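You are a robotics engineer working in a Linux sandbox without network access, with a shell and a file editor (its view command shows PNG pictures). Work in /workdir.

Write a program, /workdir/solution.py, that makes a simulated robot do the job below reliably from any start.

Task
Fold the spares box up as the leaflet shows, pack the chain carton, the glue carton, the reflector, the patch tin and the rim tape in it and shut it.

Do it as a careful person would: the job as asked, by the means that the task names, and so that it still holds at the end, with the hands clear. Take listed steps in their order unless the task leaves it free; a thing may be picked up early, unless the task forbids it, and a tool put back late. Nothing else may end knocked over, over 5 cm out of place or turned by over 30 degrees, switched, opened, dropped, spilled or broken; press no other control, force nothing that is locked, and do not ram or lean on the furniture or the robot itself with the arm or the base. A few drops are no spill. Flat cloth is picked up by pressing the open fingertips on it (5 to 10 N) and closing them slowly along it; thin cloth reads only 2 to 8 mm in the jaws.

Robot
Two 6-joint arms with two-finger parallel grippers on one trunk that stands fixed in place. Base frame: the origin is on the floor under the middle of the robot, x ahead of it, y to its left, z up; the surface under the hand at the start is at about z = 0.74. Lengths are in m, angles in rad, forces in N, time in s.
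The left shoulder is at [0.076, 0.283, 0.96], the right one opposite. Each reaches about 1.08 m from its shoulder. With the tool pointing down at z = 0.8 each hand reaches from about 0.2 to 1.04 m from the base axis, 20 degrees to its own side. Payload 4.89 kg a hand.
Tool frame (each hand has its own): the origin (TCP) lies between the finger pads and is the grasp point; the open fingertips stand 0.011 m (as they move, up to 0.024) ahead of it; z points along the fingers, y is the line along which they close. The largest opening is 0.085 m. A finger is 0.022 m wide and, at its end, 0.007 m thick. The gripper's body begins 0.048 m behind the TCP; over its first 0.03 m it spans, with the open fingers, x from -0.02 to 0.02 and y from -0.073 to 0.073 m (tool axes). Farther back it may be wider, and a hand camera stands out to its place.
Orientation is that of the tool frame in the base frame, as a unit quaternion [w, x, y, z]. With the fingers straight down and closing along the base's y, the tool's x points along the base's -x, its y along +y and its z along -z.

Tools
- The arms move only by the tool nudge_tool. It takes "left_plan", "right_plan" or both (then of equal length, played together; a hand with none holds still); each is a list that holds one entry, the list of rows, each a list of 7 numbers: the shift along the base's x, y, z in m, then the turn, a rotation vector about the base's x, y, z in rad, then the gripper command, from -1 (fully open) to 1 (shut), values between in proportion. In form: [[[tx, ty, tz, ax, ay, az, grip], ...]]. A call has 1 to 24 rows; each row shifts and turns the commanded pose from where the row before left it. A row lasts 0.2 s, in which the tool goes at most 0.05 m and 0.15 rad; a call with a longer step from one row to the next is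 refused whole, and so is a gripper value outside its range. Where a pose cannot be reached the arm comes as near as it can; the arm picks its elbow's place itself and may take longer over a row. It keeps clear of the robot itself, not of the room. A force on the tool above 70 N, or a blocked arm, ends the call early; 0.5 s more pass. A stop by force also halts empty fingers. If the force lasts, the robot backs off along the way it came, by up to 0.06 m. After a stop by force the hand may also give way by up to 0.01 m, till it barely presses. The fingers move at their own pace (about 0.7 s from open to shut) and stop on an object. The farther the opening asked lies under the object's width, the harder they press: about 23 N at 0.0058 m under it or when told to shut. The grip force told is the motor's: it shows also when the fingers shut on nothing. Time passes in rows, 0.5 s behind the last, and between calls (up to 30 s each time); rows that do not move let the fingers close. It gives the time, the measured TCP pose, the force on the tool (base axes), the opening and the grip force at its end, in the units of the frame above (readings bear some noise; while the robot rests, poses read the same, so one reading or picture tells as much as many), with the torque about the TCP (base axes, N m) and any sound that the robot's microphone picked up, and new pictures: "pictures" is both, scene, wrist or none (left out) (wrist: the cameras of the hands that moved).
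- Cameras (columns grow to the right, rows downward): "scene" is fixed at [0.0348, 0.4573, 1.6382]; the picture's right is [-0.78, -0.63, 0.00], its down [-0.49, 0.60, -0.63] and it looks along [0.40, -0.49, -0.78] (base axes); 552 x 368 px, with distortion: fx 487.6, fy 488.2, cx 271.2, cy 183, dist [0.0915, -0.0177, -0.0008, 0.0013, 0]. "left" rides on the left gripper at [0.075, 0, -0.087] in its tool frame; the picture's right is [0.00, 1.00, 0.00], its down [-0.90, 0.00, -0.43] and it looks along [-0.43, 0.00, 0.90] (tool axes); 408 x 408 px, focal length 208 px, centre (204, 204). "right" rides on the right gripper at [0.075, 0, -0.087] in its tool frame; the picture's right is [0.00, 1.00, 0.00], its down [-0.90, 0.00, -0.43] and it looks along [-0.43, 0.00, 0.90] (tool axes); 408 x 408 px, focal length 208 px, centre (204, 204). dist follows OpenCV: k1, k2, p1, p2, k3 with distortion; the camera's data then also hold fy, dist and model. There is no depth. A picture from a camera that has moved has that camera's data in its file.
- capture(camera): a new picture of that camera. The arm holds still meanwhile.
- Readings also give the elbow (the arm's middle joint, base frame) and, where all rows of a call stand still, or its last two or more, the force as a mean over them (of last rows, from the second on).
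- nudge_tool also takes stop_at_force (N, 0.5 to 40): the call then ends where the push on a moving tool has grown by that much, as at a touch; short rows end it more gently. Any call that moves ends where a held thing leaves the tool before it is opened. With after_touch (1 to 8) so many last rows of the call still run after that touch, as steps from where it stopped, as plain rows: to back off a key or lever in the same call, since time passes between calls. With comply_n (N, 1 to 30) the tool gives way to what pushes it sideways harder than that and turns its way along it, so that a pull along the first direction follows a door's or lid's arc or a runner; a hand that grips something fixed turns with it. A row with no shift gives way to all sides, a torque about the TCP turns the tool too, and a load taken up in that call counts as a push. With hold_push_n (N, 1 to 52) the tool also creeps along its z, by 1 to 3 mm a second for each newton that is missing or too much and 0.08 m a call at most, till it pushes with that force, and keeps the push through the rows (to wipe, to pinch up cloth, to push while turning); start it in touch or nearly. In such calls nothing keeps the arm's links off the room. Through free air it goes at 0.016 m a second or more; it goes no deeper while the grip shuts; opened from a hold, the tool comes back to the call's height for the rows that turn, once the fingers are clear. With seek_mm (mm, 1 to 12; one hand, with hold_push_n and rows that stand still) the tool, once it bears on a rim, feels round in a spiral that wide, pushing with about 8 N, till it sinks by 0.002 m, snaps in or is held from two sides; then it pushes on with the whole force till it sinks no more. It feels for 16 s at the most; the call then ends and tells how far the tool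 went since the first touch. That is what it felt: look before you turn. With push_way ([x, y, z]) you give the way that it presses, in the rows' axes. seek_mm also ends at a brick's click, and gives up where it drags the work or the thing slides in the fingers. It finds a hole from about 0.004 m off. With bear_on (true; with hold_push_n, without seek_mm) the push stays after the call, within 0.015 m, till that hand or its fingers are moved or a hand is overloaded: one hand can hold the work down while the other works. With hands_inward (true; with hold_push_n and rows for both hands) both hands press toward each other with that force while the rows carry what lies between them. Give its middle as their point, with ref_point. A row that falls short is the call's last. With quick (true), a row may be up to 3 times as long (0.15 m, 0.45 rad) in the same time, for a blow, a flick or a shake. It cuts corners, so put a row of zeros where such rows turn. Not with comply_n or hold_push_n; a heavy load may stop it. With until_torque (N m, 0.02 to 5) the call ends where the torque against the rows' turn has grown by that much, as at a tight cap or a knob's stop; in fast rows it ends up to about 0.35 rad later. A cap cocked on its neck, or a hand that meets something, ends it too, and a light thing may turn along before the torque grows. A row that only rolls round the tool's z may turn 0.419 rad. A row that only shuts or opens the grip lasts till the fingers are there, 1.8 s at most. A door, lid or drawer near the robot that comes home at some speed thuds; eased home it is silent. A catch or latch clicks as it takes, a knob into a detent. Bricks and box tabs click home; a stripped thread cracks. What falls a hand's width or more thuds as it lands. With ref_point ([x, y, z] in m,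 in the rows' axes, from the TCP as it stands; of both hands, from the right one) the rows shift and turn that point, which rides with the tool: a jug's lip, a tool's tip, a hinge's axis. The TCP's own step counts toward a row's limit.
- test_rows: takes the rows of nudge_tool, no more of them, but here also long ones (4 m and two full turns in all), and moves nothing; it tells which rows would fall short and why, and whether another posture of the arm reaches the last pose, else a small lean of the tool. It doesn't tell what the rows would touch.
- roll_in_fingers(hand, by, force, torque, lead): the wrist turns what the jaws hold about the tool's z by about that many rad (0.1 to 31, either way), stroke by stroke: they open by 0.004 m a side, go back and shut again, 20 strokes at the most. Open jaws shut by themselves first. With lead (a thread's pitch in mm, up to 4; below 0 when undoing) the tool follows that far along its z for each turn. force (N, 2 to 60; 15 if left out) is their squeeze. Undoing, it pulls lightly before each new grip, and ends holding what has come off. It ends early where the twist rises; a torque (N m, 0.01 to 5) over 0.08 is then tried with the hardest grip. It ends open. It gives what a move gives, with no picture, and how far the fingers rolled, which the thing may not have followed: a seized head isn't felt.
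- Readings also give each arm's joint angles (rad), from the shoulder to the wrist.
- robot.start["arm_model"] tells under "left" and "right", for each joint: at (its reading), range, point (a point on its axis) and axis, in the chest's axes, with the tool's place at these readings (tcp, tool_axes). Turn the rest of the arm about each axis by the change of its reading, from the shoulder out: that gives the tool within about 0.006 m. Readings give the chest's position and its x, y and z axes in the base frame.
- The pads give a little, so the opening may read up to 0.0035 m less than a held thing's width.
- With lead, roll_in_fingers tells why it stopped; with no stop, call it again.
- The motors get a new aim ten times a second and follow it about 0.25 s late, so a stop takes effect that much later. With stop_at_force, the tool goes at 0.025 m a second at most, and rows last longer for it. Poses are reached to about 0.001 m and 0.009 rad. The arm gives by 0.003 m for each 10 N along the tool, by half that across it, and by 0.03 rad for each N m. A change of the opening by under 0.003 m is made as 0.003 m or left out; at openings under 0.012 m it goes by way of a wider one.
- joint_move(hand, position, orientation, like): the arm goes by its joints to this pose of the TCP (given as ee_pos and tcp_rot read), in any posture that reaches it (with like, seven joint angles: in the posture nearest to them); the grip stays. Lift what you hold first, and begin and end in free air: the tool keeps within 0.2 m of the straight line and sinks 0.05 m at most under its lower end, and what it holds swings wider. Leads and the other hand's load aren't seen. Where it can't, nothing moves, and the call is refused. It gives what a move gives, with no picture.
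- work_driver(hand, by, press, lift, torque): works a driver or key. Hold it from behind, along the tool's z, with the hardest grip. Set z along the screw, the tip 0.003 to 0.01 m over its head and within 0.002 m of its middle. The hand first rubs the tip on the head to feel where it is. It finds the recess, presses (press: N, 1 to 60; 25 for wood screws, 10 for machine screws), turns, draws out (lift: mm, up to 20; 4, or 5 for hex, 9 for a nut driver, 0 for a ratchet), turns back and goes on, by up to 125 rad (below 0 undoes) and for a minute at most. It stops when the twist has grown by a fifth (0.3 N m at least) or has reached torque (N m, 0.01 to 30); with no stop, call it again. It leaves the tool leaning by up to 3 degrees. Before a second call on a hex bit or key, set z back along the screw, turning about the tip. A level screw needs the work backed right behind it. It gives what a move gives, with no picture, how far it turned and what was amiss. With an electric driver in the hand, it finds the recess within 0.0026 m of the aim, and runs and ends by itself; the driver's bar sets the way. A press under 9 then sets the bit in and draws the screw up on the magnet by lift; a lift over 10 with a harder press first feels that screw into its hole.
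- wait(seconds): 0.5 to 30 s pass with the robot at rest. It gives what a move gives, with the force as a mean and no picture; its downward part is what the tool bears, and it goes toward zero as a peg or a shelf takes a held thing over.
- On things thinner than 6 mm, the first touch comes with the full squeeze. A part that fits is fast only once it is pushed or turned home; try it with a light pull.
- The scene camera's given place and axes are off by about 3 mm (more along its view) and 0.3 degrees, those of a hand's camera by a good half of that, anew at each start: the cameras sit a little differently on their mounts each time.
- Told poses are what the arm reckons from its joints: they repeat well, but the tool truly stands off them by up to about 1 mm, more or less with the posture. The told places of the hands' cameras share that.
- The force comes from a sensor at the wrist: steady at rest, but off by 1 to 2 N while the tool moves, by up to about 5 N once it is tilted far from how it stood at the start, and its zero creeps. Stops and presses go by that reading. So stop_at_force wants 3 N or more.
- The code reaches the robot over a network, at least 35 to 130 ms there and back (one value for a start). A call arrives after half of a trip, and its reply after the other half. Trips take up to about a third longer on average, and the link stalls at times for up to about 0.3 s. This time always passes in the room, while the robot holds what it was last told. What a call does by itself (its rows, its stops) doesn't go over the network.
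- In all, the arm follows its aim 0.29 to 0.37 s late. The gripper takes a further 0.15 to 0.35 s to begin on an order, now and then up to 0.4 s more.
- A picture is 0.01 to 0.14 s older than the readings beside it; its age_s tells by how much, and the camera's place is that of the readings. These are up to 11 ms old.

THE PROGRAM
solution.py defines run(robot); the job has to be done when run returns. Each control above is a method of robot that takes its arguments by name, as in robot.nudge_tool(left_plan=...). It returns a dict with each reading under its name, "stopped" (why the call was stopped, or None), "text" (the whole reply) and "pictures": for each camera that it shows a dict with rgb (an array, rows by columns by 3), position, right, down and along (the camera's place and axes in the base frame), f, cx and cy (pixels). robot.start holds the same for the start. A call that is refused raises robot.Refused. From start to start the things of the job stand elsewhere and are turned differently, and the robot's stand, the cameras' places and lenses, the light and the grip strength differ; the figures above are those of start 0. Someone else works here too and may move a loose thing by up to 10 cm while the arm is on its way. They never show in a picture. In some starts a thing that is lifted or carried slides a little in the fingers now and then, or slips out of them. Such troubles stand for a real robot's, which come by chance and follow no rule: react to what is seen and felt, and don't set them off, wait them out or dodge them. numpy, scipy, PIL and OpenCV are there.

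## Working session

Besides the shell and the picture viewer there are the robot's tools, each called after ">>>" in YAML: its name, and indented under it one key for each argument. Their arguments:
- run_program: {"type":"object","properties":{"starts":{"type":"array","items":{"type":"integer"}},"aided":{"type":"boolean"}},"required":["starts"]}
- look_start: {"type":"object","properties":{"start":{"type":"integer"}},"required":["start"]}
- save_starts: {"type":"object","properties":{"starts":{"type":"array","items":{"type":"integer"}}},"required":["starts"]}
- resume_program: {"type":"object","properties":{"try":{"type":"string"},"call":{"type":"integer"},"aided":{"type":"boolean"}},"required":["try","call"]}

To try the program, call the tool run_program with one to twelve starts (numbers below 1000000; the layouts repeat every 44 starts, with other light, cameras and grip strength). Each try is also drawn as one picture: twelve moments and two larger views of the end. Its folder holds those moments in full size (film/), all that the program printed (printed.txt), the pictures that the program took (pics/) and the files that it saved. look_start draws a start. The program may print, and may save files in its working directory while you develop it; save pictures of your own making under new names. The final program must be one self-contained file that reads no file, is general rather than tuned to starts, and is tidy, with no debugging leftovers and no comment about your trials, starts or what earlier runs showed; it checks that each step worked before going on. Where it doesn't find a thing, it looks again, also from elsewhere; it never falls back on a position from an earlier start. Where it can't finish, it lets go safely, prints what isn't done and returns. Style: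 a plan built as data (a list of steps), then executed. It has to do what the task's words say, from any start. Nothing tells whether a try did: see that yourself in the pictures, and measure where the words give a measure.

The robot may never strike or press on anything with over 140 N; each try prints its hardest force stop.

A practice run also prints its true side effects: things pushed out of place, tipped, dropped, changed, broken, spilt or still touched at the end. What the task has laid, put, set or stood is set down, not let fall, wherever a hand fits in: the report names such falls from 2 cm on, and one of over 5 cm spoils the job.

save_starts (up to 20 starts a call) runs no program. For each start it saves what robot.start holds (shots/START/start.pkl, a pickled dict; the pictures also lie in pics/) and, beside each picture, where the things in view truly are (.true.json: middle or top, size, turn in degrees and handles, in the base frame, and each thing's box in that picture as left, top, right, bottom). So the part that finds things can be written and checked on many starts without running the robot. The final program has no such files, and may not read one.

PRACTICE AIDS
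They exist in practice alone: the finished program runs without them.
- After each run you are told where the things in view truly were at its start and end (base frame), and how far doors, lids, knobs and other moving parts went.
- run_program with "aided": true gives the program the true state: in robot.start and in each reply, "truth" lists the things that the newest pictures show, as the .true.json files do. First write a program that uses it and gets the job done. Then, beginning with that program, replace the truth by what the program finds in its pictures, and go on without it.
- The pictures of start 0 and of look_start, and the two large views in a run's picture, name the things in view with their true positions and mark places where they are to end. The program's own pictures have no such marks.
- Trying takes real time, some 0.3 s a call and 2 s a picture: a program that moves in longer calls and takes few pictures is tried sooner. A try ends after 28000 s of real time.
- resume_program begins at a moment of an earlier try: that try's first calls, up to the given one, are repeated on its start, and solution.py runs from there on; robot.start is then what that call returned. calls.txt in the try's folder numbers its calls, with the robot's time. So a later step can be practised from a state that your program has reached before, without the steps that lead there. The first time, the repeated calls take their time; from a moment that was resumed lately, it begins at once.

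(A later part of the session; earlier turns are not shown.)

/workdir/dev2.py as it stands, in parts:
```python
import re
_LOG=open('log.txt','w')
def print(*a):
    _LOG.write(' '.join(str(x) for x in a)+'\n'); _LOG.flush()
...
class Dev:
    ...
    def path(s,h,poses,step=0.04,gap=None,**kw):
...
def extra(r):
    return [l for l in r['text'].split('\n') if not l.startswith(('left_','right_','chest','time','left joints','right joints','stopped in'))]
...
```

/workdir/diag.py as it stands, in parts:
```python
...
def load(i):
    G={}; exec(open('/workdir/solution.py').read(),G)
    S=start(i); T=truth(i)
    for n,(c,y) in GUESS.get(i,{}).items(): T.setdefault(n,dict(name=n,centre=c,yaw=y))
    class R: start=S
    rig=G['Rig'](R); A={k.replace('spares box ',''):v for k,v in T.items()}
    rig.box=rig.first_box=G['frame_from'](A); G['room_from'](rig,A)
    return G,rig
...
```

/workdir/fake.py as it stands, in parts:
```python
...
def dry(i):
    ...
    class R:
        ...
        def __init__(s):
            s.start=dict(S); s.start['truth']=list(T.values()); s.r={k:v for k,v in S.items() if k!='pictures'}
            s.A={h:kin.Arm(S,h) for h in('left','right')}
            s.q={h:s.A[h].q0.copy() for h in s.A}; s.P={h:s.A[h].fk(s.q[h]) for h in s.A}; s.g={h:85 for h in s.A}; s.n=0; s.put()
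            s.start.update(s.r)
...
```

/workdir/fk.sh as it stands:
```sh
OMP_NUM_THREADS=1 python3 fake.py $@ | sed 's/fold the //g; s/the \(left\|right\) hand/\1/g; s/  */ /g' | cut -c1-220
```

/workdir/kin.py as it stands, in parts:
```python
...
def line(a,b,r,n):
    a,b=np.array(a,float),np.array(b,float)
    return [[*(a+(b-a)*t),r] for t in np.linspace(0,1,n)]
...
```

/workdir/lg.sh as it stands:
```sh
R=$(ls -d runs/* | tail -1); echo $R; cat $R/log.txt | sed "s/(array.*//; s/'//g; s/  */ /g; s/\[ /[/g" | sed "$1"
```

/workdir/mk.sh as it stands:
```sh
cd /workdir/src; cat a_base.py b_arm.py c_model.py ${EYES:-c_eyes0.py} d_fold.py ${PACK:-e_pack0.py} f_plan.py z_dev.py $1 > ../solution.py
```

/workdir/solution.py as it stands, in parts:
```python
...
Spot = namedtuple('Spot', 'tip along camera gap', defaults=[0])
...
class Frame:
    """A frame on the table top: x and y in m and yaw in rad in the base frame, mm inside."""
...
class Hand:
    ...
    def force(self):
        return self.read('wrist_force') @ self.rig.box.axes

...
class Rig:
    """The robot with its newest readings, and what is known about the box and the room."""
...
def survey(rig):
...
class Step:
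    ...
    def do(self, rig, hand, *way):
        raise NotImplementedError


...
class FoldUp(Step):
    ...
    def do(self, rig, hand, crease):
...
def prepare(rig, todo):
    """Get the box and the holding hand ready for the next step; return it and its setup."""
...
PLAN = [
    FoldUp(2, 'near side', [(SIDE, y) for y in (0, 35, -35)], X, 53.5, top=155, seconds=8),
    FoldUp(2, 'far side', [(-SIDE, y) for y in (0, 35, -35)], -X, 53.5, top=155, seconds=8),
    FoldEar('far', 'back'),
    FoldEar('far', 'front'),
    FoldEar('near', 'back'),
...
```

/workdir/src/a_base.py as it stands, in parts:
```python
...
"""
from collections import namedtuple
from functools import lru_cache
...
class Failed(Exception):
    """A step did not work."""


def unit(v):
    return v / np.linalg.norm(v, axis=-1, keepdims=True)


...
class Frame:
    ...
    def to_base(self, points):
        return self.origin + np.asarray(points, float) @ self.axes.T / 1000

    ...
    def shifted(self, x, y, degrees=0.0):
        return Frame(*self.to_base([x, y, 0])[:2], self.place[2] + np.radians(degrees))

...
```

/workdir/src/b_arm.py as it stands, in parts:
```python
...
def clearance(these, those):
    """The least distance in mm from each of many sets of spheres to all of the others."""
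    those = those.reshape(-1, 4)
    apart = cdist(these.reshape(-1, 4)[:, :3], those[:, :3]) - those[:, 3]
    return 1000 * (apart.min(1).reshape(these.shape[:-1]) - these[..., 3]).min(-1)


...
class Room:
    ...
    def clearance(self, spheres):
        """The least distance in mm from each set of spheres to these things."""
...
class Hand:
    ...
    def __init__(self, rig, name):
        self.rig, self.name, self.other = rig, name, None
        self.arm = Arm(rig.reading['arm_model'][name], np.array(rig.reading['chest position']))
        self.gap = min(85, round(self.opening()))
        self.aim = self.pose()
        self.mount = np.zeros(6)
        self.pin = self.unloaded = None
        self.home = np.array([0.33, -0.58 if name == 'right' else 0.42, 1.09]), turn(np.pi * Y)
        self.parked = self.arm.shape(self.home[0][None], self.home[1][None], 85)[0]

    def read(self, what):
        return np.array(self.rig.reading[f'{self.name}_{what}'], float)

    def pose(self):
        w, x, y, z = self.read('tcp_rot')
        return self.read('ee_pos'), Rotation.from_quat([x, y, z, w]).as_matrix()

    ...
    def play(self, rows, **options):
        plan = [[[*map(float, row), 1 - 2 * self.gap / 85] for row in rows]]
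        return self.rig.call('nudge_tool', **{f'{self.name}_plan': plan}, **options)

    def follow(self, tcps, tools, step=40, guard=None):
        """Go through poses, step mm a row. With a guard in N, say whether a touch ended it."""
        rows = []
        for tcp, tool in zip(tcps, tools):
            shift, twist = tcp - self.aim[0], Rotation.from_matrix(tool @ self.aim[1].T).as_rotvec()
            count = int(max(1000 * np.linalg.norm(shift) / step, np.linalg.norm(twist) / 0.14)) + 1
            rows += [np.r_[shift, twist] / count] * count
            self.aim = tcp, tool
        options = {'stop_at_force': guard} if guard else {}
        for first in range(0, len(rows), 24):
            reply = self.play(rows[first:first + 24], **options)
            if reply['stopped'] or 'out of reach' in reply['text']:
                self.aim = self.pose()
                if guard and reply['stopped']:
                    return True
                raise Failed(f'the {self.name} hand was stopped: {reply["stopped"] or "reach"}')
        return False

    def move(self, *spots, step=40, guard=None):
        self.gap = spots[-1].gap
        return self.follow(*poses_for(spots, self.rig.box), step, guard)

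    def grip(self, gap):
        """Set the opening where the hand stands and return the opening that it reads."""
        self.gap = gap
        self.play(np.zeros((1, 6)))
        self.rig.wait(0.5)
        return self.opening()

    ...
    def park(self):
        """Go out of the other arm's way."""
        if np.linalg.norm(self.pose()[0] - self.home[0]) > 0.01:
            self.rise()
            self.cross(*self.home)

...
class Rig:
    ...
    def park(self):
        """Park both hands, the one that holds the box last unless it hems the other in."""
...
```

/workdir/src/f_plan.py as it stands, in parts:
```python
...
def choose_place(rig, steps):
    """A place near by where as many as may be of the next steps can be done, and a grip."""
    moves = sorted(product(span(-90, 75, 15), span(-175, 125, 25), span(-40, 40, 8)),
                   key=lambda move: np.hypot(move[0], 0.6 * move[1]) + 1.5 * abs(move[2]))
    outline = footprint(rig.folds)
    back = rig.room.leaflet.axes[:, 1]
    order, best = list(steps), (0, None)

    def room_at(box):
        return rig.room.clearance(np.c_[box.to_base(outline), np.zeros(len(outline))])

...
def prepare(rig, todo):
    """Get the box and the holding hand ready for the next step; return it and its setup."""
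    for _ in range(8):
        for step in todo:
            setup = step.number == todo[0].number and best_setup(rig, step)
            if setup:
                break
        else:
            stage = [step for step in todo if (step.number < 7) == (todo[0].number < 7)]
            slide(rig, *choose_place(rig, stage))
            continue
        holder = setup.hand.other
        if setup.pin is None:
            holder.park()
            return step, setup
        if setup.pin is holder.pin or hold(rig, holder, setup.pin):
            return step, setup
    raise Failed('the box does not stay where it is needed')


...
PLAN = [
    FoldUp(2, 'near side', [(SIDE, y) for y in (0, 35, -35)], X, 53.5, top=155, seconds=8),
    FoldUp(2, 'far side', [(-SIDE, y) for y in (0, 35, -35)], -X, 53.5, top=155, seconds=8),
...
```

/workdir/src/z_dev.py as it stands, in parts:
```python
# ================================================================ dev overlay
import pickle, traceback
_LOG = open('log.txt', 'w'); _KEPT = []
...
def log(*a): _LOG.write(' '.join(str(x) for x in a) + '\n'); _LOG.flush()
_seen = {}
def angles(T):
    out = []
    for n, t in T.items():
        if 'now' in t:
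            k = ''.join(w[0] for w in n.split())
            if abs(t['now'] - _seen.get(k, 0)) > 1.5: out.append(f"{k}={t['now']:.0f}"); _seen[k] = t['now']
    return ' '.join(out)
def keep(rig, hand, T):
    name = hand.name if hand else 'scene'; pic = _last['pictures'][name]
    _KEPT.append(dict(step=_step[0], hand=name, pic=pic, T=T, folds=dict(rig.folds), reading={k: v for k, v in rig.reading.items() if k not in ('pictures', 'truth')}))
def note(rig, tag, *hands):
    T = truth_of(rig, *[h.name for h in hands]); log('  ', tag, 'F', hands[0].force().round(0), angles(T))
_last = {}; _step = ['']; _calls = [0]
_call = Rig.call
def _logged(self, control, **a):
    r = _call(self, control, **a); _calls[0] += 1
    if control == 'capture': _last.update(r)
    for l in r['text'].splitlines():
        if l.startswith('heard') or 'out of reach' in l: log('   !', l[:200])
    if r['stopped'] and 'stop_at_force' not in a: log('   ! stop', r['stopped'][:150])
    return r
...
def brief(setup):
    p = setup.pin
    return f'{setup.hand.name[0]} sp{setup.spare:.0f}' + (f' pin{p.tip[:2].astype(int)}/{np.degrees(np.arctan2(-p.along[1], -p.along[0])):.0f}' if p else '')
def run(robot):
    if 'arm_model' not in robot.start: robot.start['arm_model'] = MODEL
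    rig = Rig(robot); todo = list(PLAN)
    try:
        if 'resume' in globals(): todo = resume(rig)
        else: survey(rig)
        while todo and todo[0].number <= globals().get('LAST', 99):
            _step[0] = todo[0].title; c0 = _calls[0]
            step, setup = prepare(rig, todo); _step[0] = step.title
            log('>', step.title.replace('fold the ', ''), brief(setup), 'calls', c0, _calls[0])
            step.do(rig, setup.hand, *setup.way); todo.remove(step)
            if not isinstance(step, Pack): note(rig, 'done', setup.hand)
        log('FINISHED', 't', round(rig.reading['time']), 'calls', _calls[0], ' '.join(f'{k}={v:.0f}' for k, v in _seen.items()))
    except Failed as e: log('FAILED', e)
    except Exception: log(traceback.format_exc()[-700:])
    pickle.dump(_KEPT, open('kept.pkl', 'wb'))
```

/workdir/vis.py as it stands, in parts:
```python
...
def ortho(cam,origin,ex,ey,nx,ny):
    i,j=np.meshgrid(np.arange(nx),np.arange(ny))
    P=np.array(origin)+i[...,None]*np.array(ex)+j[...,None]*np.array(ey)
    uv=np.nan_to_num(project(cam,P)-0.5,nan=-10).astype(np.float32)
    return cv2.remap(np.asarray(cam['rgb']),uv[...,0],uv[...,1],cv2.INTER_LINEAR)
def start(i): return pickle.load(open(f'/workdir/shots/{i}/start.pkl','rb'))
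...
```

```bash
cd /workdir; python3 - <<'E'
p='src/f_plan.py'; s=open(p).read()
s=s.replace('''        if setup.pin is None:
            holder.park()
''','''        if setup.pin is None:
            (rig if holder.pin else holder).park()
''')
open(p,'w').write(s)
E
sh mk.sh; cat > tmp/d10.py <<'E'
import sys; sys.path.insert(0,'/workdir')
from diag import *
from itertools import product
G,rig=load(10); step=G['PLAN'][4]
rig.folds={'near side':90,'far side':90}
out=G['footprint'](rig.folds); res=[]
for m in product(range(-90,76,15),range(-175,226,25),range(-48,49,8)):
    box=rig.box.shifted(*m); r=rig.room.clearance(np.c_[box.to_base(out),np.zeros(len(out))])
    if r<6: continue
    s=max([(x.spare,x.hand.name) for x in G['setups'](rig,step,box)],default=(0,''))
    if s[0]>0: res.append((round(s[0]),s[1],m,round(r)))
res.sort(reverse=True); print(len(res)); print(res[:25]); print(sorted(res,key=lambda r:abs(r[2][1]))[:10])
E
python3 tmp/d10.py
```

```text
43
[(92, 'right', (-90, 225, 40), 14), (80, 'right', (-75, 225, 40), 24), (69, 'right', (-90, 225, 32), 30), (65, 'right', (-60, 225, 40), 25), (62, 'right', (-30, 225, 48), 6), (61, 'right', (-90, 200, 32), 19), (55, 'right', (-90, 175, 32), 7), (54, 'right', (-75, 225, 32), 38), (51, 'right', (-45, 225, 40), 26), (47, 'right', (-15, 225, 48), 7), (46, 'right', (-75, 200, 32), 27), (43, 'right', (-90, 225, 24), 40), (42, 'right', (-45, 200, 40), 8), (40, 'right', (-75, 175, 32), 6), (39, 'right', (-60, 225, 32), 47), (36, 'right', (-30, 225, 40), 28), (36, 'right', (-90, 200, 24), 32), (31, 'right', (-60, 200, 32), 26), (31, 'right', (-90, 175, 24), 23), (28, 'right', (-75, 225, 24), 51), (28, 'right', (-90, 150, 24), 7), (26, 'right', (-30, 200, 40), 12), (24, 'right', (-45, 225, 32), 47), (24, 'right', (-60, 175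, 32), 8), (21, 'right', (-15, 225, 40), 23)]
[(7, 'right', (-90, 125, 16), 9), (28, 'right', (-90, 150, 24), 7), (12, 'right', (-75, 150, 24), 10), (6, 'right', (-90, 150, 16), 25), (55, 'right', (-90, 175, 32), 7), (40, 'right', (-75, 175, 32), 6), (31, 'right', (-90, 175, 24), 23), (24, 'right', (-60, 175, 32), 8), (15, 'right', (-75, 175, 24), 26), (9, 'right', (-45, 175, 32), 13)]
```

```bash
cd /workdir; cat > tmp/o1.py <<'E'
import sys; sys.path.insert(0,'/workdir')
from vis import *
ims=[]
for i in (10,6,34,37,14,42,19,35):
    S=start(i); o=ortho(S['pictures']['scene'],[1.3,0.7,0.74],[0,-0.005,0],[-0.005,0,0],380,260).copy()
    for y in (-0.8,-0.4,0,0.4): cv2.line(o,(int((0.7-y)/0.005),250),(int((0.7-y)/0.005),260),(255,255,0),1)
    cv2.putText(o,str(i),(5,15),0,0.5,(255,255,0),1); ims.append(o)
cv2.imwrite('/workdir/tmp/o1.png',np.vstack([np.hstack(ims[:4]),np.hstack(ims[4:])])[...,::-1])
E
python3 tmp/o1.py
```

```text
(no output)
```

View /workdir/tmp/o1.png

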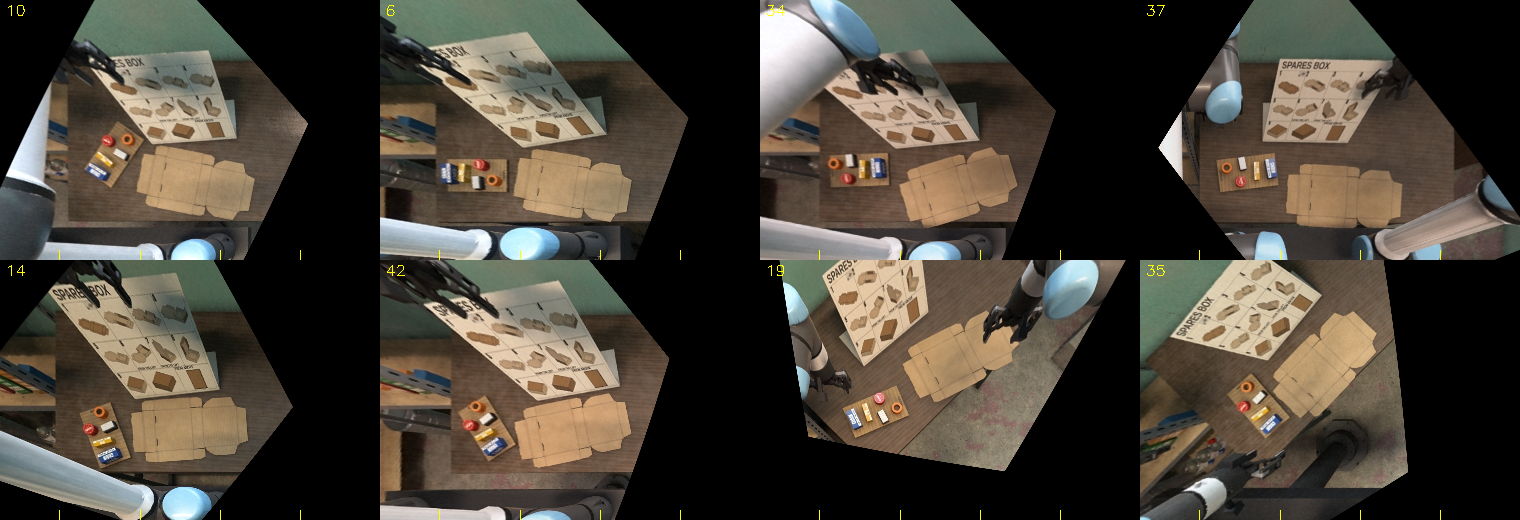

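```bash
cd /workdir; sed -i 's/span(-175, 125, 25)/span(-175, 200, 25)/' src/f_plan.py; sh mk.sh; sh fk.sh 10 1 21 33 | sed 's/room -2[23]@pack the [a-z]* [a-z]*//'
```

```text
10 lrrl|lrl|lrrrrrrrr|rr n383 6s sp2 arm 14  r [-45 175] 32;r [-30 0] -8;r [0 0] -8
1 l|rrrrlllrrrrrrrr|rr n347 4s sp4 arm 16  l [-45 25] -8;r [0 0] -8
21 lllll|lllrrrrrrrr|rr n328 4s sp8 arm 24  l [-45 0] 8;l [0 0] -16
33 lrrrl|rllrrrrrrrr|rr n354 4s sp4 arm 16  r [0 0] 32;r [0 0] -16
```

>>> run_program:
  starts: [31]
  aided: true

```text
start 31: the program ran to its end; ended at 495 s after 204 calls; force stops 0; side effects: spares box is still touched; spares box front is still touched; spares box inner is still touched; picture: runs/034_start31/film.png
truly, at the start (base frame, m): spares box middle [0.499, -0.082, 0.741], turned -175.0 degrees; chain carton middle [0.712, 0.32, 0.76], turned -58.0 degrees; spares box inside top [0.499, -0.084, 0.743], turned -175.0 degrees; glue carton middle [0.652, 0.283, 0.759], turned -65.0 degrees; reflector middle [0.574, 0.293, 0.758], turned -56.0 degrees; patch tin middle [0.6, 0.208, 0.758], turned -51.0 degrees; rim tape middle [0.511, 0.245, 0.757], turned -61.0 degrees; spares box left side middle [0.627, -0.072, 0.741], turned to 0.0 degrees (shut 90.0, open 0.0); spares board middle [0.613, 0.266, 0.744], turned -61.0 degrees; spares box back wall middle [0.509, -0.2, 0.741], turned to -0.0 degrees (shut 90.0, open 0.0); spares box left back ear middle [0.636, -0.189, 0.741], turned to 0.0 degrees (shut 90.0, open 0.0); spares box front wall middle [0.49, 0.036, 0.741], turned to -0.0 degrees (shut 90.0, open 0.0); spares box left front ear middle [0.618, 0.045, 0.741], turned to -0.0 degrees (shut 90.0, open 0.0); box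 leaflet middle [0.825, -0.149, 0.873], turned -84.0 degrees; spares box wall top middle [0.487, 0.066, 0.741], turned to -0.0 degrees (shut 90.0, open 0.0); spares box right side middle [0.372, -0.092, 0.741], turned to 0.0 degrees (shut 90.0, open 0.0)
truly, at the end (base frame, m): spares box middle [0.498, -0.081, 0.741], turned -176.0 degrees; spares box inside top [0.498, -0.083, 0.743], turned -176.0 degrees; rim tape middle [0.511, 0.245, 0.757], turned -61.0 degrees; spares box right front ear middle [0.418, 0.001, 0.769], turned to 89.9 degrees (shut 90.0, open 0.0); spares box wall top middle [0.492, 0.007, 0.797], turned to 49.5 degrees (shut 90.0, open 0.0); spares box inner wall middle [0.492, 0.002, 0.773], turned to 124.0 degrees (shut 90.0, open 0.0); spares box front wall middle [0.491, 0.01, 0.768], turned to 90.5 degrees (shut 90.0, open 0.0); spares box right back ear middle [0.431, -0.174, 0.769], turned to 91.3 degrees (shut 90.0, open 0.0); spares box back wall middle [0.507, -0.199, 0.742], turned to 0.3 degrees (shut 90.0, open 0.0); spares box right side middle [0.396, -0.089, 0.768], turned to 87.1 degrees (shut 90.0, open 0.0); spares box left back ear middle [0.578, -0.164, 0.769], turned to 90.7 degrees (shut 90.0, open 0.0); spares box left side middle [0.601, -0.074, 0.768], turned to 87.1 degrees (shut 90.0, open 0.0); spares box lid middle [0.515, -0.312, 0.742], turned to -0.3 degrees (shut 90.0, open 0.0); spares box right lid wing middle [0.398, -0.324, 0.742], turned to 0.2 degrees (shut 90.0, open 0.0); spares box left lid wing middle [0.633, -0.307, 0.742], turned to 0.2 degrees (shut 90.0, open 0.0); spares box lid flap middle [0.523, -0.42, 0.742], turned to 0.1 degrees (shut 90.0, open 0.0)
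truly, parts that move: spares box left side turns from 90 (shut) to 0 (open) degrees: 0 at the start, 0 to 146 on the way, 87.1 at the end; spares box back wall turns from 90 (shut) to 0 (open) degrees: -0 at the start, -0.1 to 0.3 on the way, 0.3 at the end; spares box left back ear turns from 90 (shut) to 0 (open) degrees: 0 at the start, -27 to 162.3 on the way, 90.7 at the end; spares box front wall turns from 90 (shut) to 0 (open) degrees: -0 at the start, -0.1 to 90.5 on the way, 90.5 at the end; spares box left front ear turns from 90 (shut) to 0 (open) degrees: -0 at the start, -27 to 161.6 on the way, 105.5 at the end; spares box wall top turns from 90 (shut) to 0 (open) degrees: -0 at the start, -0.3 to 49.5 on the way, 49.5 at the end; spares box right side turns from 90 (shut) to 0 (open) degrees: 0 at the start, 0 to 146.9 on the way, 87.1 at the end; spares box inner wall turns from 90 (shut) to 0 (open) degrees: -0 at the start, -0 to 124 on the way, 124 at the end
```

```bash
cd /workdir; sh lg.sh
```

```text
runs/034_start31
 look r [0.499 -0.082 3.223] 
 look r [0.499 -0.082 3.222] 
> near side up r sp19 pin[-30 0]/-90 calls 17 29
 lift 6.5 0.2 [15. 1. 1.]
 done F [-1. 0. -1.] rs=87 rbe=-13
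 look r [0.499 -0.082 3.227] rfe=-13
 look r [0.499 -0.082 3.227] 
> far side up r sp3 pin[0 -20]/-90 calls 47 64
 lift 7.7 0.4 [-11. 2. 0.]
 done F [-0. 0. -0.] ls=86 lbe=-12 lfe=-12
> far back ear in r sp6 pin[0 -20]/-90 calls 83 83
 done F [-1. 0. -1.] lbe=91 ls=80
 look r [0.498 -0.081 3.216] 
 look r [0.498 -0.081 3.216] 
> far front ear in r sp20 pin[30 -180]/0 calls 93 110
 done F [-1. 1. 0.] lfe=92 ls=77
> near back ear in r sp58 pin[30 -180]/0 calls 118 118
 done F [-1. 1. -1.] rbe=91 rs=82
 look l [0.498 -0.081 3.218] 
 look l [0.498 -0.082 3.219] 
> near front ear in l sp51 pin[0 200]/60 calls 127 144
 done F [0. -0. 1.] rfe=91
 look l [0.498 -0.081 3.217] 
 look l [0.498 -0.081 3.217] 
> front wall up l sp9 pin[30 45]/180 calls 152 168
 lift 7.1 0.2 [1. -17. 4.]
 done F [-0. -0. -0.] iw=49 fw=43 ls=78
> wall top over and the inner wall down l sp18 pin[30 45]/180 calls 189 189
 pinch 15.1 F [-1. 5. 10.] wt=48 iw=123 fw=90 rs=87 ls=87
FAILED the inner wall is not folded down
```

```bash
cd /workdir; sed -i 's/53.5, top=155/53.5, top=163/' src/f_plan.py; sh mk.sh
```

```text
(no output)
```

>>> run_program:
  starts: [31]
  aided: true

```text
start 31: the program ran to its end; ended at 440 s after 175 calls; force stops 0; side effects: spares box is still touched; spares box front is still touched; spares box inner is still touched; picture: runs/035_start31/film.png
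truly, at the start (base frame, m): spares box middle [0.499, -0.082, 0.741], turned -175.0 degrees; chain carton middle [0.712, 0.32, 0.76], turned -58.0 degrees; spares box inside top [0.499, -0.084, 0.743], turned -175.0 degrees; glue carton middle [0.652, 0.283, 0.759], turned -65.0 degrees; reflector middle [0.574, 0.293, 0.758], turned -56.0 degrees; patch tin middle [0.6, 0.208, 0.758], turned -51.0 degrees; rim tape middle [0.511, 0.245, 0.757], turned -61.0 degrees; spares box left side middle [0.627, -0.072, 0.741], turned to 0.0 degrees (shut 90.0, open 0.0); spares board middle [0.613, 0.266, 0.744], turned -61.0 degrees; spares box back wall middle [0.509, -0.2, 0.741], turned to -0.0 degrees (shut 90.0, open 0.0); spares box left back ear middle [0.636, -0.189, 0.741], turned to 0.0 degrees (shut 90.0, open 0.0); spares box front wall middle [0.49, 0.036, 0.741], turned to -0.0 degrees (shut 90.0, open 0.0); spares box left front ear middle [0.618, 0.045, 0.741], turned to -0.0 degrees (shut 90.0, open 0.0); box leaflet middle [0.825, -0.149, 0.873], turned -84.0 degrees; spares box wall top middle [0.487, 0.066, 0.741], turned to -0.0 degrees (shut 90.0, open 0.0); spares box right side middle [0.372, -0.092, 0.741], turned to 0.0 degrees (shut 90.0, open 0.0)
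truly, at the end (base frame, m): spares box middle [0.497, -0.082, 0.741], turned -175.0 degrees; spares box inside top [0.498, -0.084, 0.743], turned -175.0 degrees; rim tape middle [0.511, 0.245, 0.757], turned -61.0 degrees; spares box wall top middle [0.489, 0.009, 0.798], turned to 9.5 degrees (shut 90.0, open 0.0); spares box inner wall middle [0.491, -0.013, 0.786], turned to 117.3 degrees (shut 90.0, open 0.0); spares box right back ear middle [0.432, -0.175, 0.77], turned to 93.9 degrees (shut 90.0, open 0.0); spares box back wall middle [0.508, -0.2, 0.741], turned to 0.2 degrees (shut 90.0, open 0.0); spares box right side middle [0.395, -0.092, 0.768], turned to 86.4 degrees (shut 90.0, open 0.0); spares box left back ear middle [0.58, -0.162, 0.771], turned to 92.8 degrees (shut 90.0, open 0.0); spares box left side middle [0.601, -0.073, 0.768], turned to 84.7 degrees (shut 90.0, open 0.0); spares box lid middle [0.519, -0.313, 0.742], turned to -0.2 degrees (shut 90.0, open 0.0); spares box right lid wing middle [0.402, -0.327, 0.742], turned to 0.3 degrees (shut 90.0, open 0.0); spares box left lid wing middle [0.636, -0.305, 0.742], turned to 0.1 degrees (shut 90.0, open 0.0); spares box lid flap middle [0.529, -0.421, 0.742], turned to 0.2 degrees (shut 90.0, open 0.0); box leaflet middle [0.825, -0.149, 0.873], turned -84.0 degrees; spares board middle [0.613, 0.266, 0.744], turned -61.0 degrees
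truly, parts that move: spares box left side turns from 90 (shut) to 0 (open) degrees: 0 at the start, 0 to 155.4 on the way, 84.7 at the end; spares box back wall turns from 90 (shut) to 0 (open) degrees: -0 at the start, -0.1 to 0.2 on the way, 0.2 at the end; spares box left back ear turns from 90 (shut) to 0 (open) degrees: 0 at the start, -60.4 to 163.1 on the way, 92.8 at the end; spares box front wall turns from 90 (shut) to 0 (open) degrees: -0 at the start, -0.1 to 90.5 on the way, 89.6 at the end; spares box left front ear turns from 90 (shut) to 0 (open) degrees: -0 at the start, -60.5 to 91.2 on the way, 91.1 at the end; spares box wall top turns from 90 (shut) to 0 (open) degrees: -0 at the start, -0.3 to 14.9 on the way, 9.5 at the end; spares box right side turns from 90 (shut) to 0 (open) degrees: 0 at the start, 0 to 158 on the way, 86.4 at the end; spares box inner wall turns from 90 (shut) to 0 (open) degrees: -0 at the start, -0 to 117.3 on the way, 117.3 at the end
```

```bash
cd /workdir; sh lg.sh '/look . \[[0-9. -]*\] *$/d'
```

```text
runs/035_start31
> near side up r sp17 pin[-30 0]/-90 calls 17 29
 lift 5.5 0.2 [15. 0. 0.]
 done F [-1. 0. -1.] rs=94 rbe=-38 rfe=-38
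> far side up l sp3 pin[0 20]/90 calls 46 63
 lift 7.1 -0.3 [-13. -2. 2.]
 done F [-0. 0. 0.] ls=92 lfe=-32 lbe=-32
> far back ear in l sp38 pin[30 260]/60 calls 81 97
 done F [-0. 0. -0.] lbe=93 ls=85
> far front ear in l sp11 pin[30 260]/60 calls 105 105
 done F [0. -0. 1.] lfe=91
> near back ear in l sp35 pin[30 260]/60 calls 114 114
 done F [-1. 0. 0.] rbe=94 rs=87
> near front ear in l sp51 pin[30 260]/60 calls 123 123
 done F [0. -0. 0.] rfe=92
> front wall up l sp9 pin[30 45]/180 calls 132 147
 lift 6.0 0.2 [-0. -17. 2.]
 done F [0. -0. -0.] iw=48 fw=44
> wall top over and the inner wall down l sp18 pin[30 45]/180 calls 166 166
 ! stop stopped in row 3 (left hand): the held thing left the tool; the commanded pose is now the measured one
FAILED the left hand was stopped: stopped in row 3 (left hand): the held thing left the tool; the commanded pose is now the measured one
```

```bash
cd /workdir; python3 - <<'E'
p='src/b_arm.py'; s=open(p).read()
a=s.index("    def follow(self"); b=s.index("    def move(self")
s=s[:a]+'''    def follow(self, tcps, tools, step=40, guard=None):
        """Go through poses, step mm a row. With a guard in N, say whether a touch ended it."""
        rows, goals = [], []
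        for goal, (tcp, tool) in enumerate(zip(tcps, tools)):
            shift, twist = tcp - self.aim[0], Rotation.from_matrix(tool @ self.aim[1].T).as_rotvec()
            count = int(max(1000 * np.linalg.norm(shift) / step, np.linalg.norm(twist) / 0.14)) + 1
            rows += [np.r_[shift, twist] / count] * count
            goals += [goal] * count
            self.aim = tcp, tool
        options = {'stop_at_force': guard} if guard else {}
        for first in range(0, len(rows), 24):
            reply = self.play(rows[first:first + 24], **options)
            stopped = reply['stopped'] or ('out of reach' if 'out of reach' in reply['text'] else '')
            if not stopped:
                continue
            self.aim = self.pose()
            let_go = re.search(r'row (\\d+).*left the tool', stopped)
            if let_go and self.carrying:
                raise Slipped(f'the {self.carrying} slipped out of the fingers')
            if let_go:
                goal = goals[first + int(let_go[1]) - 1]
                return self.follow(tcps[goal:], tools[goal:], step, guard)
            if guard and reply['stopped']:
                return True
            raise Failed(f'the {self.name} hand was stopped: {stopped}')
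        return False

'''+s[b:]
s=s.replace("self.pin = self.unloaded = None","self.pin = self.unloaded = self.carrying = None")
open(p,'w').write(s)
p='src/a_base.py'; s=open(p).read()
s=s.replace("from collections import namedtuple","import re\nfrom collections import namedtuple")
s=s.replace('''    """A step did not work."""
''','''    """A step did not work."""


class Slipped(Failed):
    """What a hand carried has left its fingers."""
''')
open(p,'w').write(s)
E
cat > tmp/res.py <<'E'
exec(open('/workdir/model.py').read()) if False else None
E
head -c 300 model.py; tail -3 runs/035_start31/calls.txt | cut -c1-200; grep -n "capture" runs/035_start31/calls.txt | tail -3 | cut -c1-100; python3 -c "
import pickle;K=pickle.load(open('runs/035_start31/kept.pkl','rb'));print(len(K),K[-1].keys(),K[-1]['pic'].keys())"; ls runs/035_start31 | head -20
```

```text
MODEL={'arm_model': {'left': {'at': [-0.27175, 0.18239, 0.0, 1.6263, 1.80886, 1.57149, -0.27035], 'range': [[-2.96706, 2.96706], [-1.65806, 1.95477], [0.0, 0.0], [0.03491, 2.86234], [-1.15192, 4.76475], [-2.96706, 2.96706], [-3.05433, 3.05433]], 'point': [[0.06, 0.42, 0.0], [0.097, 0.2871, 0.0], [0.173 434.6 s nudge_tool
174 437.7 s nudge_tool
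175 439.6 s nudge_tool
141:141 362.9 s capture
147:147 374.2 s capture
166:166 419.7 s capture
13 dict_keys(['step', 'hand', 'pic', 'T', 'folds', 'reading']) dict_keys(['position', 'right', 'down', 'along', 'f', 'cx', 'cy', 'age_s', 'rgb'])
calls.txt
film
film.png
kept.pkl
log.txt
pics
printed.txt
solution.py
```

```bash
cd /workdir; python3 - <<'E'
p='src/z_dev.py'; s=open(p).read()
a=s.index("def run(robot):")
s=s[:a]+'''_STATES = []
def snap(rig, todo, tag):
    fr = lambda f: f and f.place.tolist()
    _STATES.append(dict(tag=tag, call=_calls[0], todo=[s.title for s in todo], box=fr(rig.box), first=fr(rig.first_box), leaflet=fr(rig.room.leaflet), board=fr(rig.room.board),
        folds={k: float(v) for k, v in rig.folds.items()}, headroom=rig.headroom, model=_MODEL[0], extra=getattr(rig, 'extra', None),
        hands=[dict(gap=h.gap, pin=h.pin and [np.asarray(v).tolist() for v in h.pin], unloaded=None if h.unloaded is None else h.unloaded.tolist(), mount=h.mount.tolist()) for h in rig.hands]))
def restore(rig, S):
    _calls[0] = S['call']; rig.box, rig.first_box, rig.room.leaflet, rig.room.board = (S[k] and Frame(*S[k]) for k in ('box', 'first', 'leaflet', 'board'))
    rig.folds, rig.headroom = S['folds'], S['headroom']
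    for h, d in zip(rig.hands, S['hands']):
        h.gap, h.mount = d['gap'], np.array(d['mount']); h.unloaded = d['unloaded'] and np.array(d['unloaded'])
        h.pin = d['pin'] and Spot(*map(np.array, d['pin'][:3]), d['pin'][3])
    return [s for s in PLAN if s.title in S['todo']]
_MODEL = [None]
def run(robot):
    if 'STATE' in globals(): robot.start.setdefault('arm_model', STATE['model'])
    _MODEL[0] = json.loads(json.dumps(robot.start['arm_model'], default=lambda a: np.asarray(a).tolist()))
    rig = Rig(robot); todo = list(PLAN)
    try:
        if 'STATE' in globals(): todo = restore(rig, STATE)
        else: survey(rig)
        if 'resume' in globals(): todo = resume(rig, todo)
        while todo and todo[0].number <= globals().get('LAST', 99):
            _step[0] = todo[0].title; c0 = _calls[0]; snap(rig, todo, 'pre ' + todo[0].title)
            step, setup = prepare(rig, todo); _step[0] = step.title; snap(rig, todo, 'do ' + step.title)
            log('>', step.title.replace('fold the ', ''), brief(setup), 'calls', c0, _calls[0])
            step.do(rig, setup.hand, *setup.way); todo.remove(step)
            if not isinstance(step, Pack): note(rig, 'done', setup.hand)
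        snap(rig, todo, 'end')
        log('FINISHED', 't', round(rig.reading['time']), 'calls', _calls[0], ' '.join(f'{k}={v:.0f}' for k, v in _seen.items()))
    except Failed as e: log('FAILED', e)
    except Exception: log(traceback.format_exc()[-700:])
    pickle.dump(_KEPT, open('kept.pkl', 'wb')); json.dump(_STATES, open('states.json', 'w'))
'''
s=s.replace("import pickle, traceback","import json, pickle, traceback")
s=s.replace("""    name = hand.name if hand else 'scene'; pic = _last['pictures'][name]
""","""    name = hand.name if hand else 'scene'; pic = _pics[name]
""").replace("_last = {};","_pics = {};").replace("_last.update(r)","_pics.update(r['pictures'])")
s=s.replace("""log('  ', tag, 'F', hands[0].force().round(0), angles(T))""","""log('  ', tag, 'F', hands[0].force().round(0), angles(T))
    for h in hands: keep(rig, h, T)""")
open(p,'w').write(s)
E
cat > res.py <<'E'
"""python3 res.py RUNPREFIX 'tag substring' [LAST] [extra.py] -> builds solution.py for resume, prints try and call"""
import sys, json, glob, os
run=sorted(glob.glob(f'/workdir/runs/{sys.argv[1]}*'))[-1]
S=[s for s in json.load(open(run+'/states.json')) if sys.argv[2] in s['tag']][0]
src=f'STATE = {S!r}\n'
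for a in sys.argv[3:]: src+=open(a).read() if a.endswith('.py') else f'LAST = {a}\n'
open('/workdir/tmp/extra.py','w').write(src); os.system('sh /workdir/mk.sh /workdir/tmp/extra.py')
print(os.path.basename(run), S['call'], S['tag'])
E
sh mk.sh; sh fk.sh 31
```

```text
31 rlllllllrlllllrrrr n288 3s sp3 arm 14 room -23@pack the patch tin 
```

>>> run_program:
  starts: [31]
  aided: true

```text
start 31: the program ran to its end; ended at 988 s after 454 calls; force stops 0; side effects: none; picture: runs/036_start31/film.png
truly, at the start (base frame, m): spares box middle [0.499, -0.082, 0.741], turned -175.0 degrees; chain carton middle [0.712, 0.32, 0.76], turned -58.0 degrees; spares box inside top [0.499, -0.084, 0.743], turned -175.0 degrees; glue carton middle [0.652, 0.283, 0.759], turned -65.0 degrees; reflector middle [0.574, 0.293, 0.758], turned -56.0 degrees; patch tin middle [0.6, 0.208, 0.758], turned -51.0 degrees; rim tape middle [0.511, 0.245, 0.757], turned -61.0 degrees; spares box left side middle [0.627, -0.072, 0.741], turned to 0.0 degrees (shut 90.0, open 0.0); spares board middle [0.613, 0.266, 0.744], turned -61.0 degrees; spares box back wall middle [0.509, -0.2, 0.741], turned to -0.0 degrees (shut 90.0, open 0.0); spares box left back ear middle [0.636, -0.189, 0.741], turned to 0.0 degrees (shut 90.0, open 0.0); spares box front wall middle [0.49, 0.036, 0.741], turned to -0.0 degrees (shut 90.0, open 0.0); spares box left front ear middle [0.618, 0.045, 0.741], turned to -0.0 degrees (shut 90.0, open 0.0); box leaflet middle [0.825, -0.149, 0.873], turned -84.0 degrees; spares box wall top middle [0.487, 0.066, 0.741], turned to -0.0 degrees (shut 90.0, open 0.0); spares box right side middle [0.372, -0.092, 0.741], turned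 to 0.0 degrees (shut 90.0, open 0.0)
truly, at the end (base frame, m): spares box middle [0.5, -0.078, 0.741], turned -174.0 degrees; chain carton middle [0.457, -0.054, 0.754], turned -85.0 degrees; spares box inside top [0.5, -0.08, 0.743], turned -174.0 degrees; glue carton middle [0.543, -0.082, 0.753], turned 6.0 degrees; reflector middle [0.538, -0.033, 0.752], turned -84.0 degrees; patch tin middle [0.467, -0.134, 0.752], turned -85.0 degrees; rim tape middle [0.543, -0.126, 0.751], turned -85.0 degrees; spares box right back ear middle [0.436, -0.172, 0.769], turned to 91.9 degrees (shut 90.0, open 0.0); spares box right side middle [0.398, -0.088, 0.768], turned to 89.0 degrees (shut 90.0, open 0.0); spares box left back ear middle [0.581, -0.159, 0.769], turned to 90.6 degrees (shut 90.0, open 0.0); spares box wall top middle [0.491, 0.01, 0.795], turned to 85.7 degrees (shut 90.0, open 0.0); spares box back wall middle [0.511, -0.196, 0.741], turned to 0.0 degrees (shut 90.0, open 0.0); spares box left side middle [0.601, -0.068, 0.768], turned to 89.0 degrees (shut 90.0, open 0.0); spares box inner wall middle [0.492, 0.006, 0.769], turned to 93.5 degrees (shut 90.0, open 0.0); spares box right front ear middle [0.419, 0.003, 0.769], turned to 89.6 degrees (shut 90.0, open 0.0); spares box front wall middle [0.491, 0.013, 0.768], turned to 89.5 degrees (shut 90.0, open 0.0)
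truly, parts that move: spares box left side turns from 90 (shut) to 0 (open) degrees: 0 at the start, 0 to 155.3 on the way, 89 at the end; spares box back wall turns from 90 (shut) to 0 (open) degrees: -0 at the start, -0.7 to 0.2 on the way, 0 at the end; spares box left back ear turns from 90 (shut) to 0 (open) degrees: 0 at the start, -60.2 to 162.9 on the way, 90.6 at the end; spares box front wall turns from 90 (shut) to 0 (open) degrees: -0 at the start, -0.1 to 90.6 on the way, 89.5 at the end; spares box left front ear turns from 90 (shut) to 0 (open) degrees: -0 at the start, -60.2 to 90.9 on the way, 89.6 at the end; spares box wall top turns from 90 (shut) to 0 (open) degrees: -0 at the start, -0.3 to 86.2 on the way, 85.7 at the end; spares box right side turns from 90 (shut) to 0 (open) degrees: 0 at the start, 0 to 157.6 on the way, 89 at the end; spares box inner wall turns from 90 (shut) to 0 (open) degrees: -0 at the start, -0 to 125.7 on the way, 93.5 at the end
```

```bash
cd /workdir; sh lg.sh '/look . \[[0-9. -]*\] *$/d' | tail -n +14
```

```text
> near front ear in l sp51 pin[30 260]/60 calls 125 125
 done F [0. 0. 1.] rfe=92
> front wall up l sp9 pin[30 45]/180 calls 134 149
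 lift 5.9 0.3 [0. -15. 2.]
 done F [1. 0. -0.] iw=47 fw=44
> wall top over and the inner wall down l sp18 pin[30 45]/180 calls 168 168
 ! stop stopped in row 3 (left hand): the held thing left the tool; the commanded pose is now the measured one
 pinch 10.1 F [0. -1. 5.] rfe=90 wt=56 iw=122 fw=91 ls=88
 press 46 F [7. -0. 30.] wt=70 iw=106 rs=88
 ! heard: click, click
 press 44 F [5. -1. 30.] wt=86 iw=93
 done F [-0. -0. -0.] 
> back wall up r sp72 pin[-30 -20]/0 calls 204 219
 lift 6.9 0.1 [-0. 24. 1.]
 back up F [0. 1. 0.] 
 done F [-0. 0. -1.] 
> pack the glue carton l sp92 calls 241 243
 set glue carton 25.6 25.6 6.3
> pack the reflector l sp67 calls 262 262
 set reflector 36.0 36.0 4.7
> pack the rim tape l sp92 calls 281 281
 set rim tape 50.0 50.0 3.0
> pack the chain carton l sp85 calls 300 300
 set chain carton 46.1 46.1 4.4
> pack the patch tin l sp92 calls 319 319
 set patch tin 52.0 52.0 None
> far wing up r sp3 pin[25 230]/-90 calls 338 352
 lift 7.1 0.2 [-12. 1. 1.]
 done F [-1. -0. -0.] llw=92
> near wing up r sp27 pin[-25 205]/-150 calls 370 387
 lift 6.4 0.6 [16. 0. 1.]
 done F [-0. 0. 0.] rlw=92
> flap up r sp30 pin[-25 205]/-150 calls 405 405
 done F [-1. 0. 0.] lf=94
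> shut the lid r sp50 calls 413 418
 under F [-1. 3. -3.] lf=116
 lid73 F [-1. 1. -1.] 
 guided F [-1. 1. -1.] 
 lid80 F [-1. 1. -1.] 
 lid92 F [-1. 1. -1.] 
 done F [-1. 1. 0.] 
FINISHED t 987 calls 454 rs=88 rbe=92 rfe=90 ls=88 lfe=91 lbe=91 iw=93 fw=91 wt=86 llw=92 rlw=92 lf=116
```

```bash
cd /workdir; ls runs/036_start31/film runs/036_start31/pics | head -80 | tr '\n' ' '; sed -n '219,243p' runs/036_start31/calls.txt | tr '\n' ';'; cat > kv.py <<'E'
"""python3 kv.py RUN substring... -> tmp/kv.png montage of kept pictures whose step contains a substring"""
import sys, pickle, glob, numpy as np, cv2
K=pickle.load(open(sorted(glob.glob(f'/workdir/runs/{sys.argv[1]}*'))[-1]+'/kept.pkl','rb')); ims=[]
for i,k in enumerate(K):
    if any(s in k['step'] or s==str(i) for s in sys.argv[2:]):
        im=cv2.resize(k['pic']['rgb'],(408,408)).copy(); cv2.putText(im,f"{i} {k['hand'][0]} {k['step'][-22:]}",(3,14),0,0.45,(255,255,0),1); ims.append(im)
n=min(4,len(ims)); ims+=[0*ims[0]]*(-len(ims)%n)
cv2.imwrite('/workdir/tmp/kv.png',np.vstack([np.hstack(ims[i:i+n]) for i in range(0,len(ims),n)])[...,::-1]); print(len(ims))
E
python3 kv.py 036 'back wall'
```

```text
runs/036_start31/film: 00_0s.png 01_35s.png 02_75s.png 03_113s.png 04_160s.png 05_233s.png 06_330s.png 07_460s.png 08_638s.png 09_751s.png 10_878s.png 11_988s.png  runs/036_start31/pics: 000_left.json 000_left.png 000_right.json 000_right.png 000_scene.json 000_scene.png 004_scene.json 004_scene.png 008_right.json 008_right.png 011_right.json 011_right.png 016_left.json 016_left.png 020_left.json 020_left.png 030_right.json 030_right.png 037_right.json 037_right.png 060_right.json 060_right.png 075_left.json 075_left.png 082_left.json 082_left.png 107_left.json 107_left.png 119_left.json 119_left.png 126_left.json 126_left.png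 135_left.json 135_left.png 146_left.json 146_left.png 157_left.json 157_left.png 167_left.json 167_left.png 177_left.json 177_left.png 184_left.json 184_left.png 205_left.json 205_left.png 221_left.json 221_left.png 222_right.json 222_right.png 229_right.json 229_right.png 230_left.json 230_left.png 237_right.json 237_right.png 238_left.json 238_left.png 243_left.json 243_left.png 253_right.json 253_right.png 259_right.json 259_right.png 279_right.json 219 507.6 s capture;220 509.4 s nudge_tool;221 512.5 s nudge_tool;222 513.9 s nudge_tool;223 517.8 s nudge_tool;224 518.8 s nudge_tool;225 519.9 s wait;226 522.1 s nudge_tool;227 523.3 s nudge_tool;228 524.5 s nudge_tool;229 525.5 s nudge_tool;230 531.0 s nudge_tool;231 533.4 s nudge_tool;232 535.4 s nudge_tool;233 537.7 s nudge_tool;234 543.2 s nudge_tool;235 547.1 s nudge_tool;236 549.8 s wait;237 549.9 s capture;238 550.0 s capture;239 555.6 s nudge_tool;240 557.6 s nudge_tool;241 557.7 s capture;242 559.3 s nudge_tool;243 563.0 s nudge_tool;8
```

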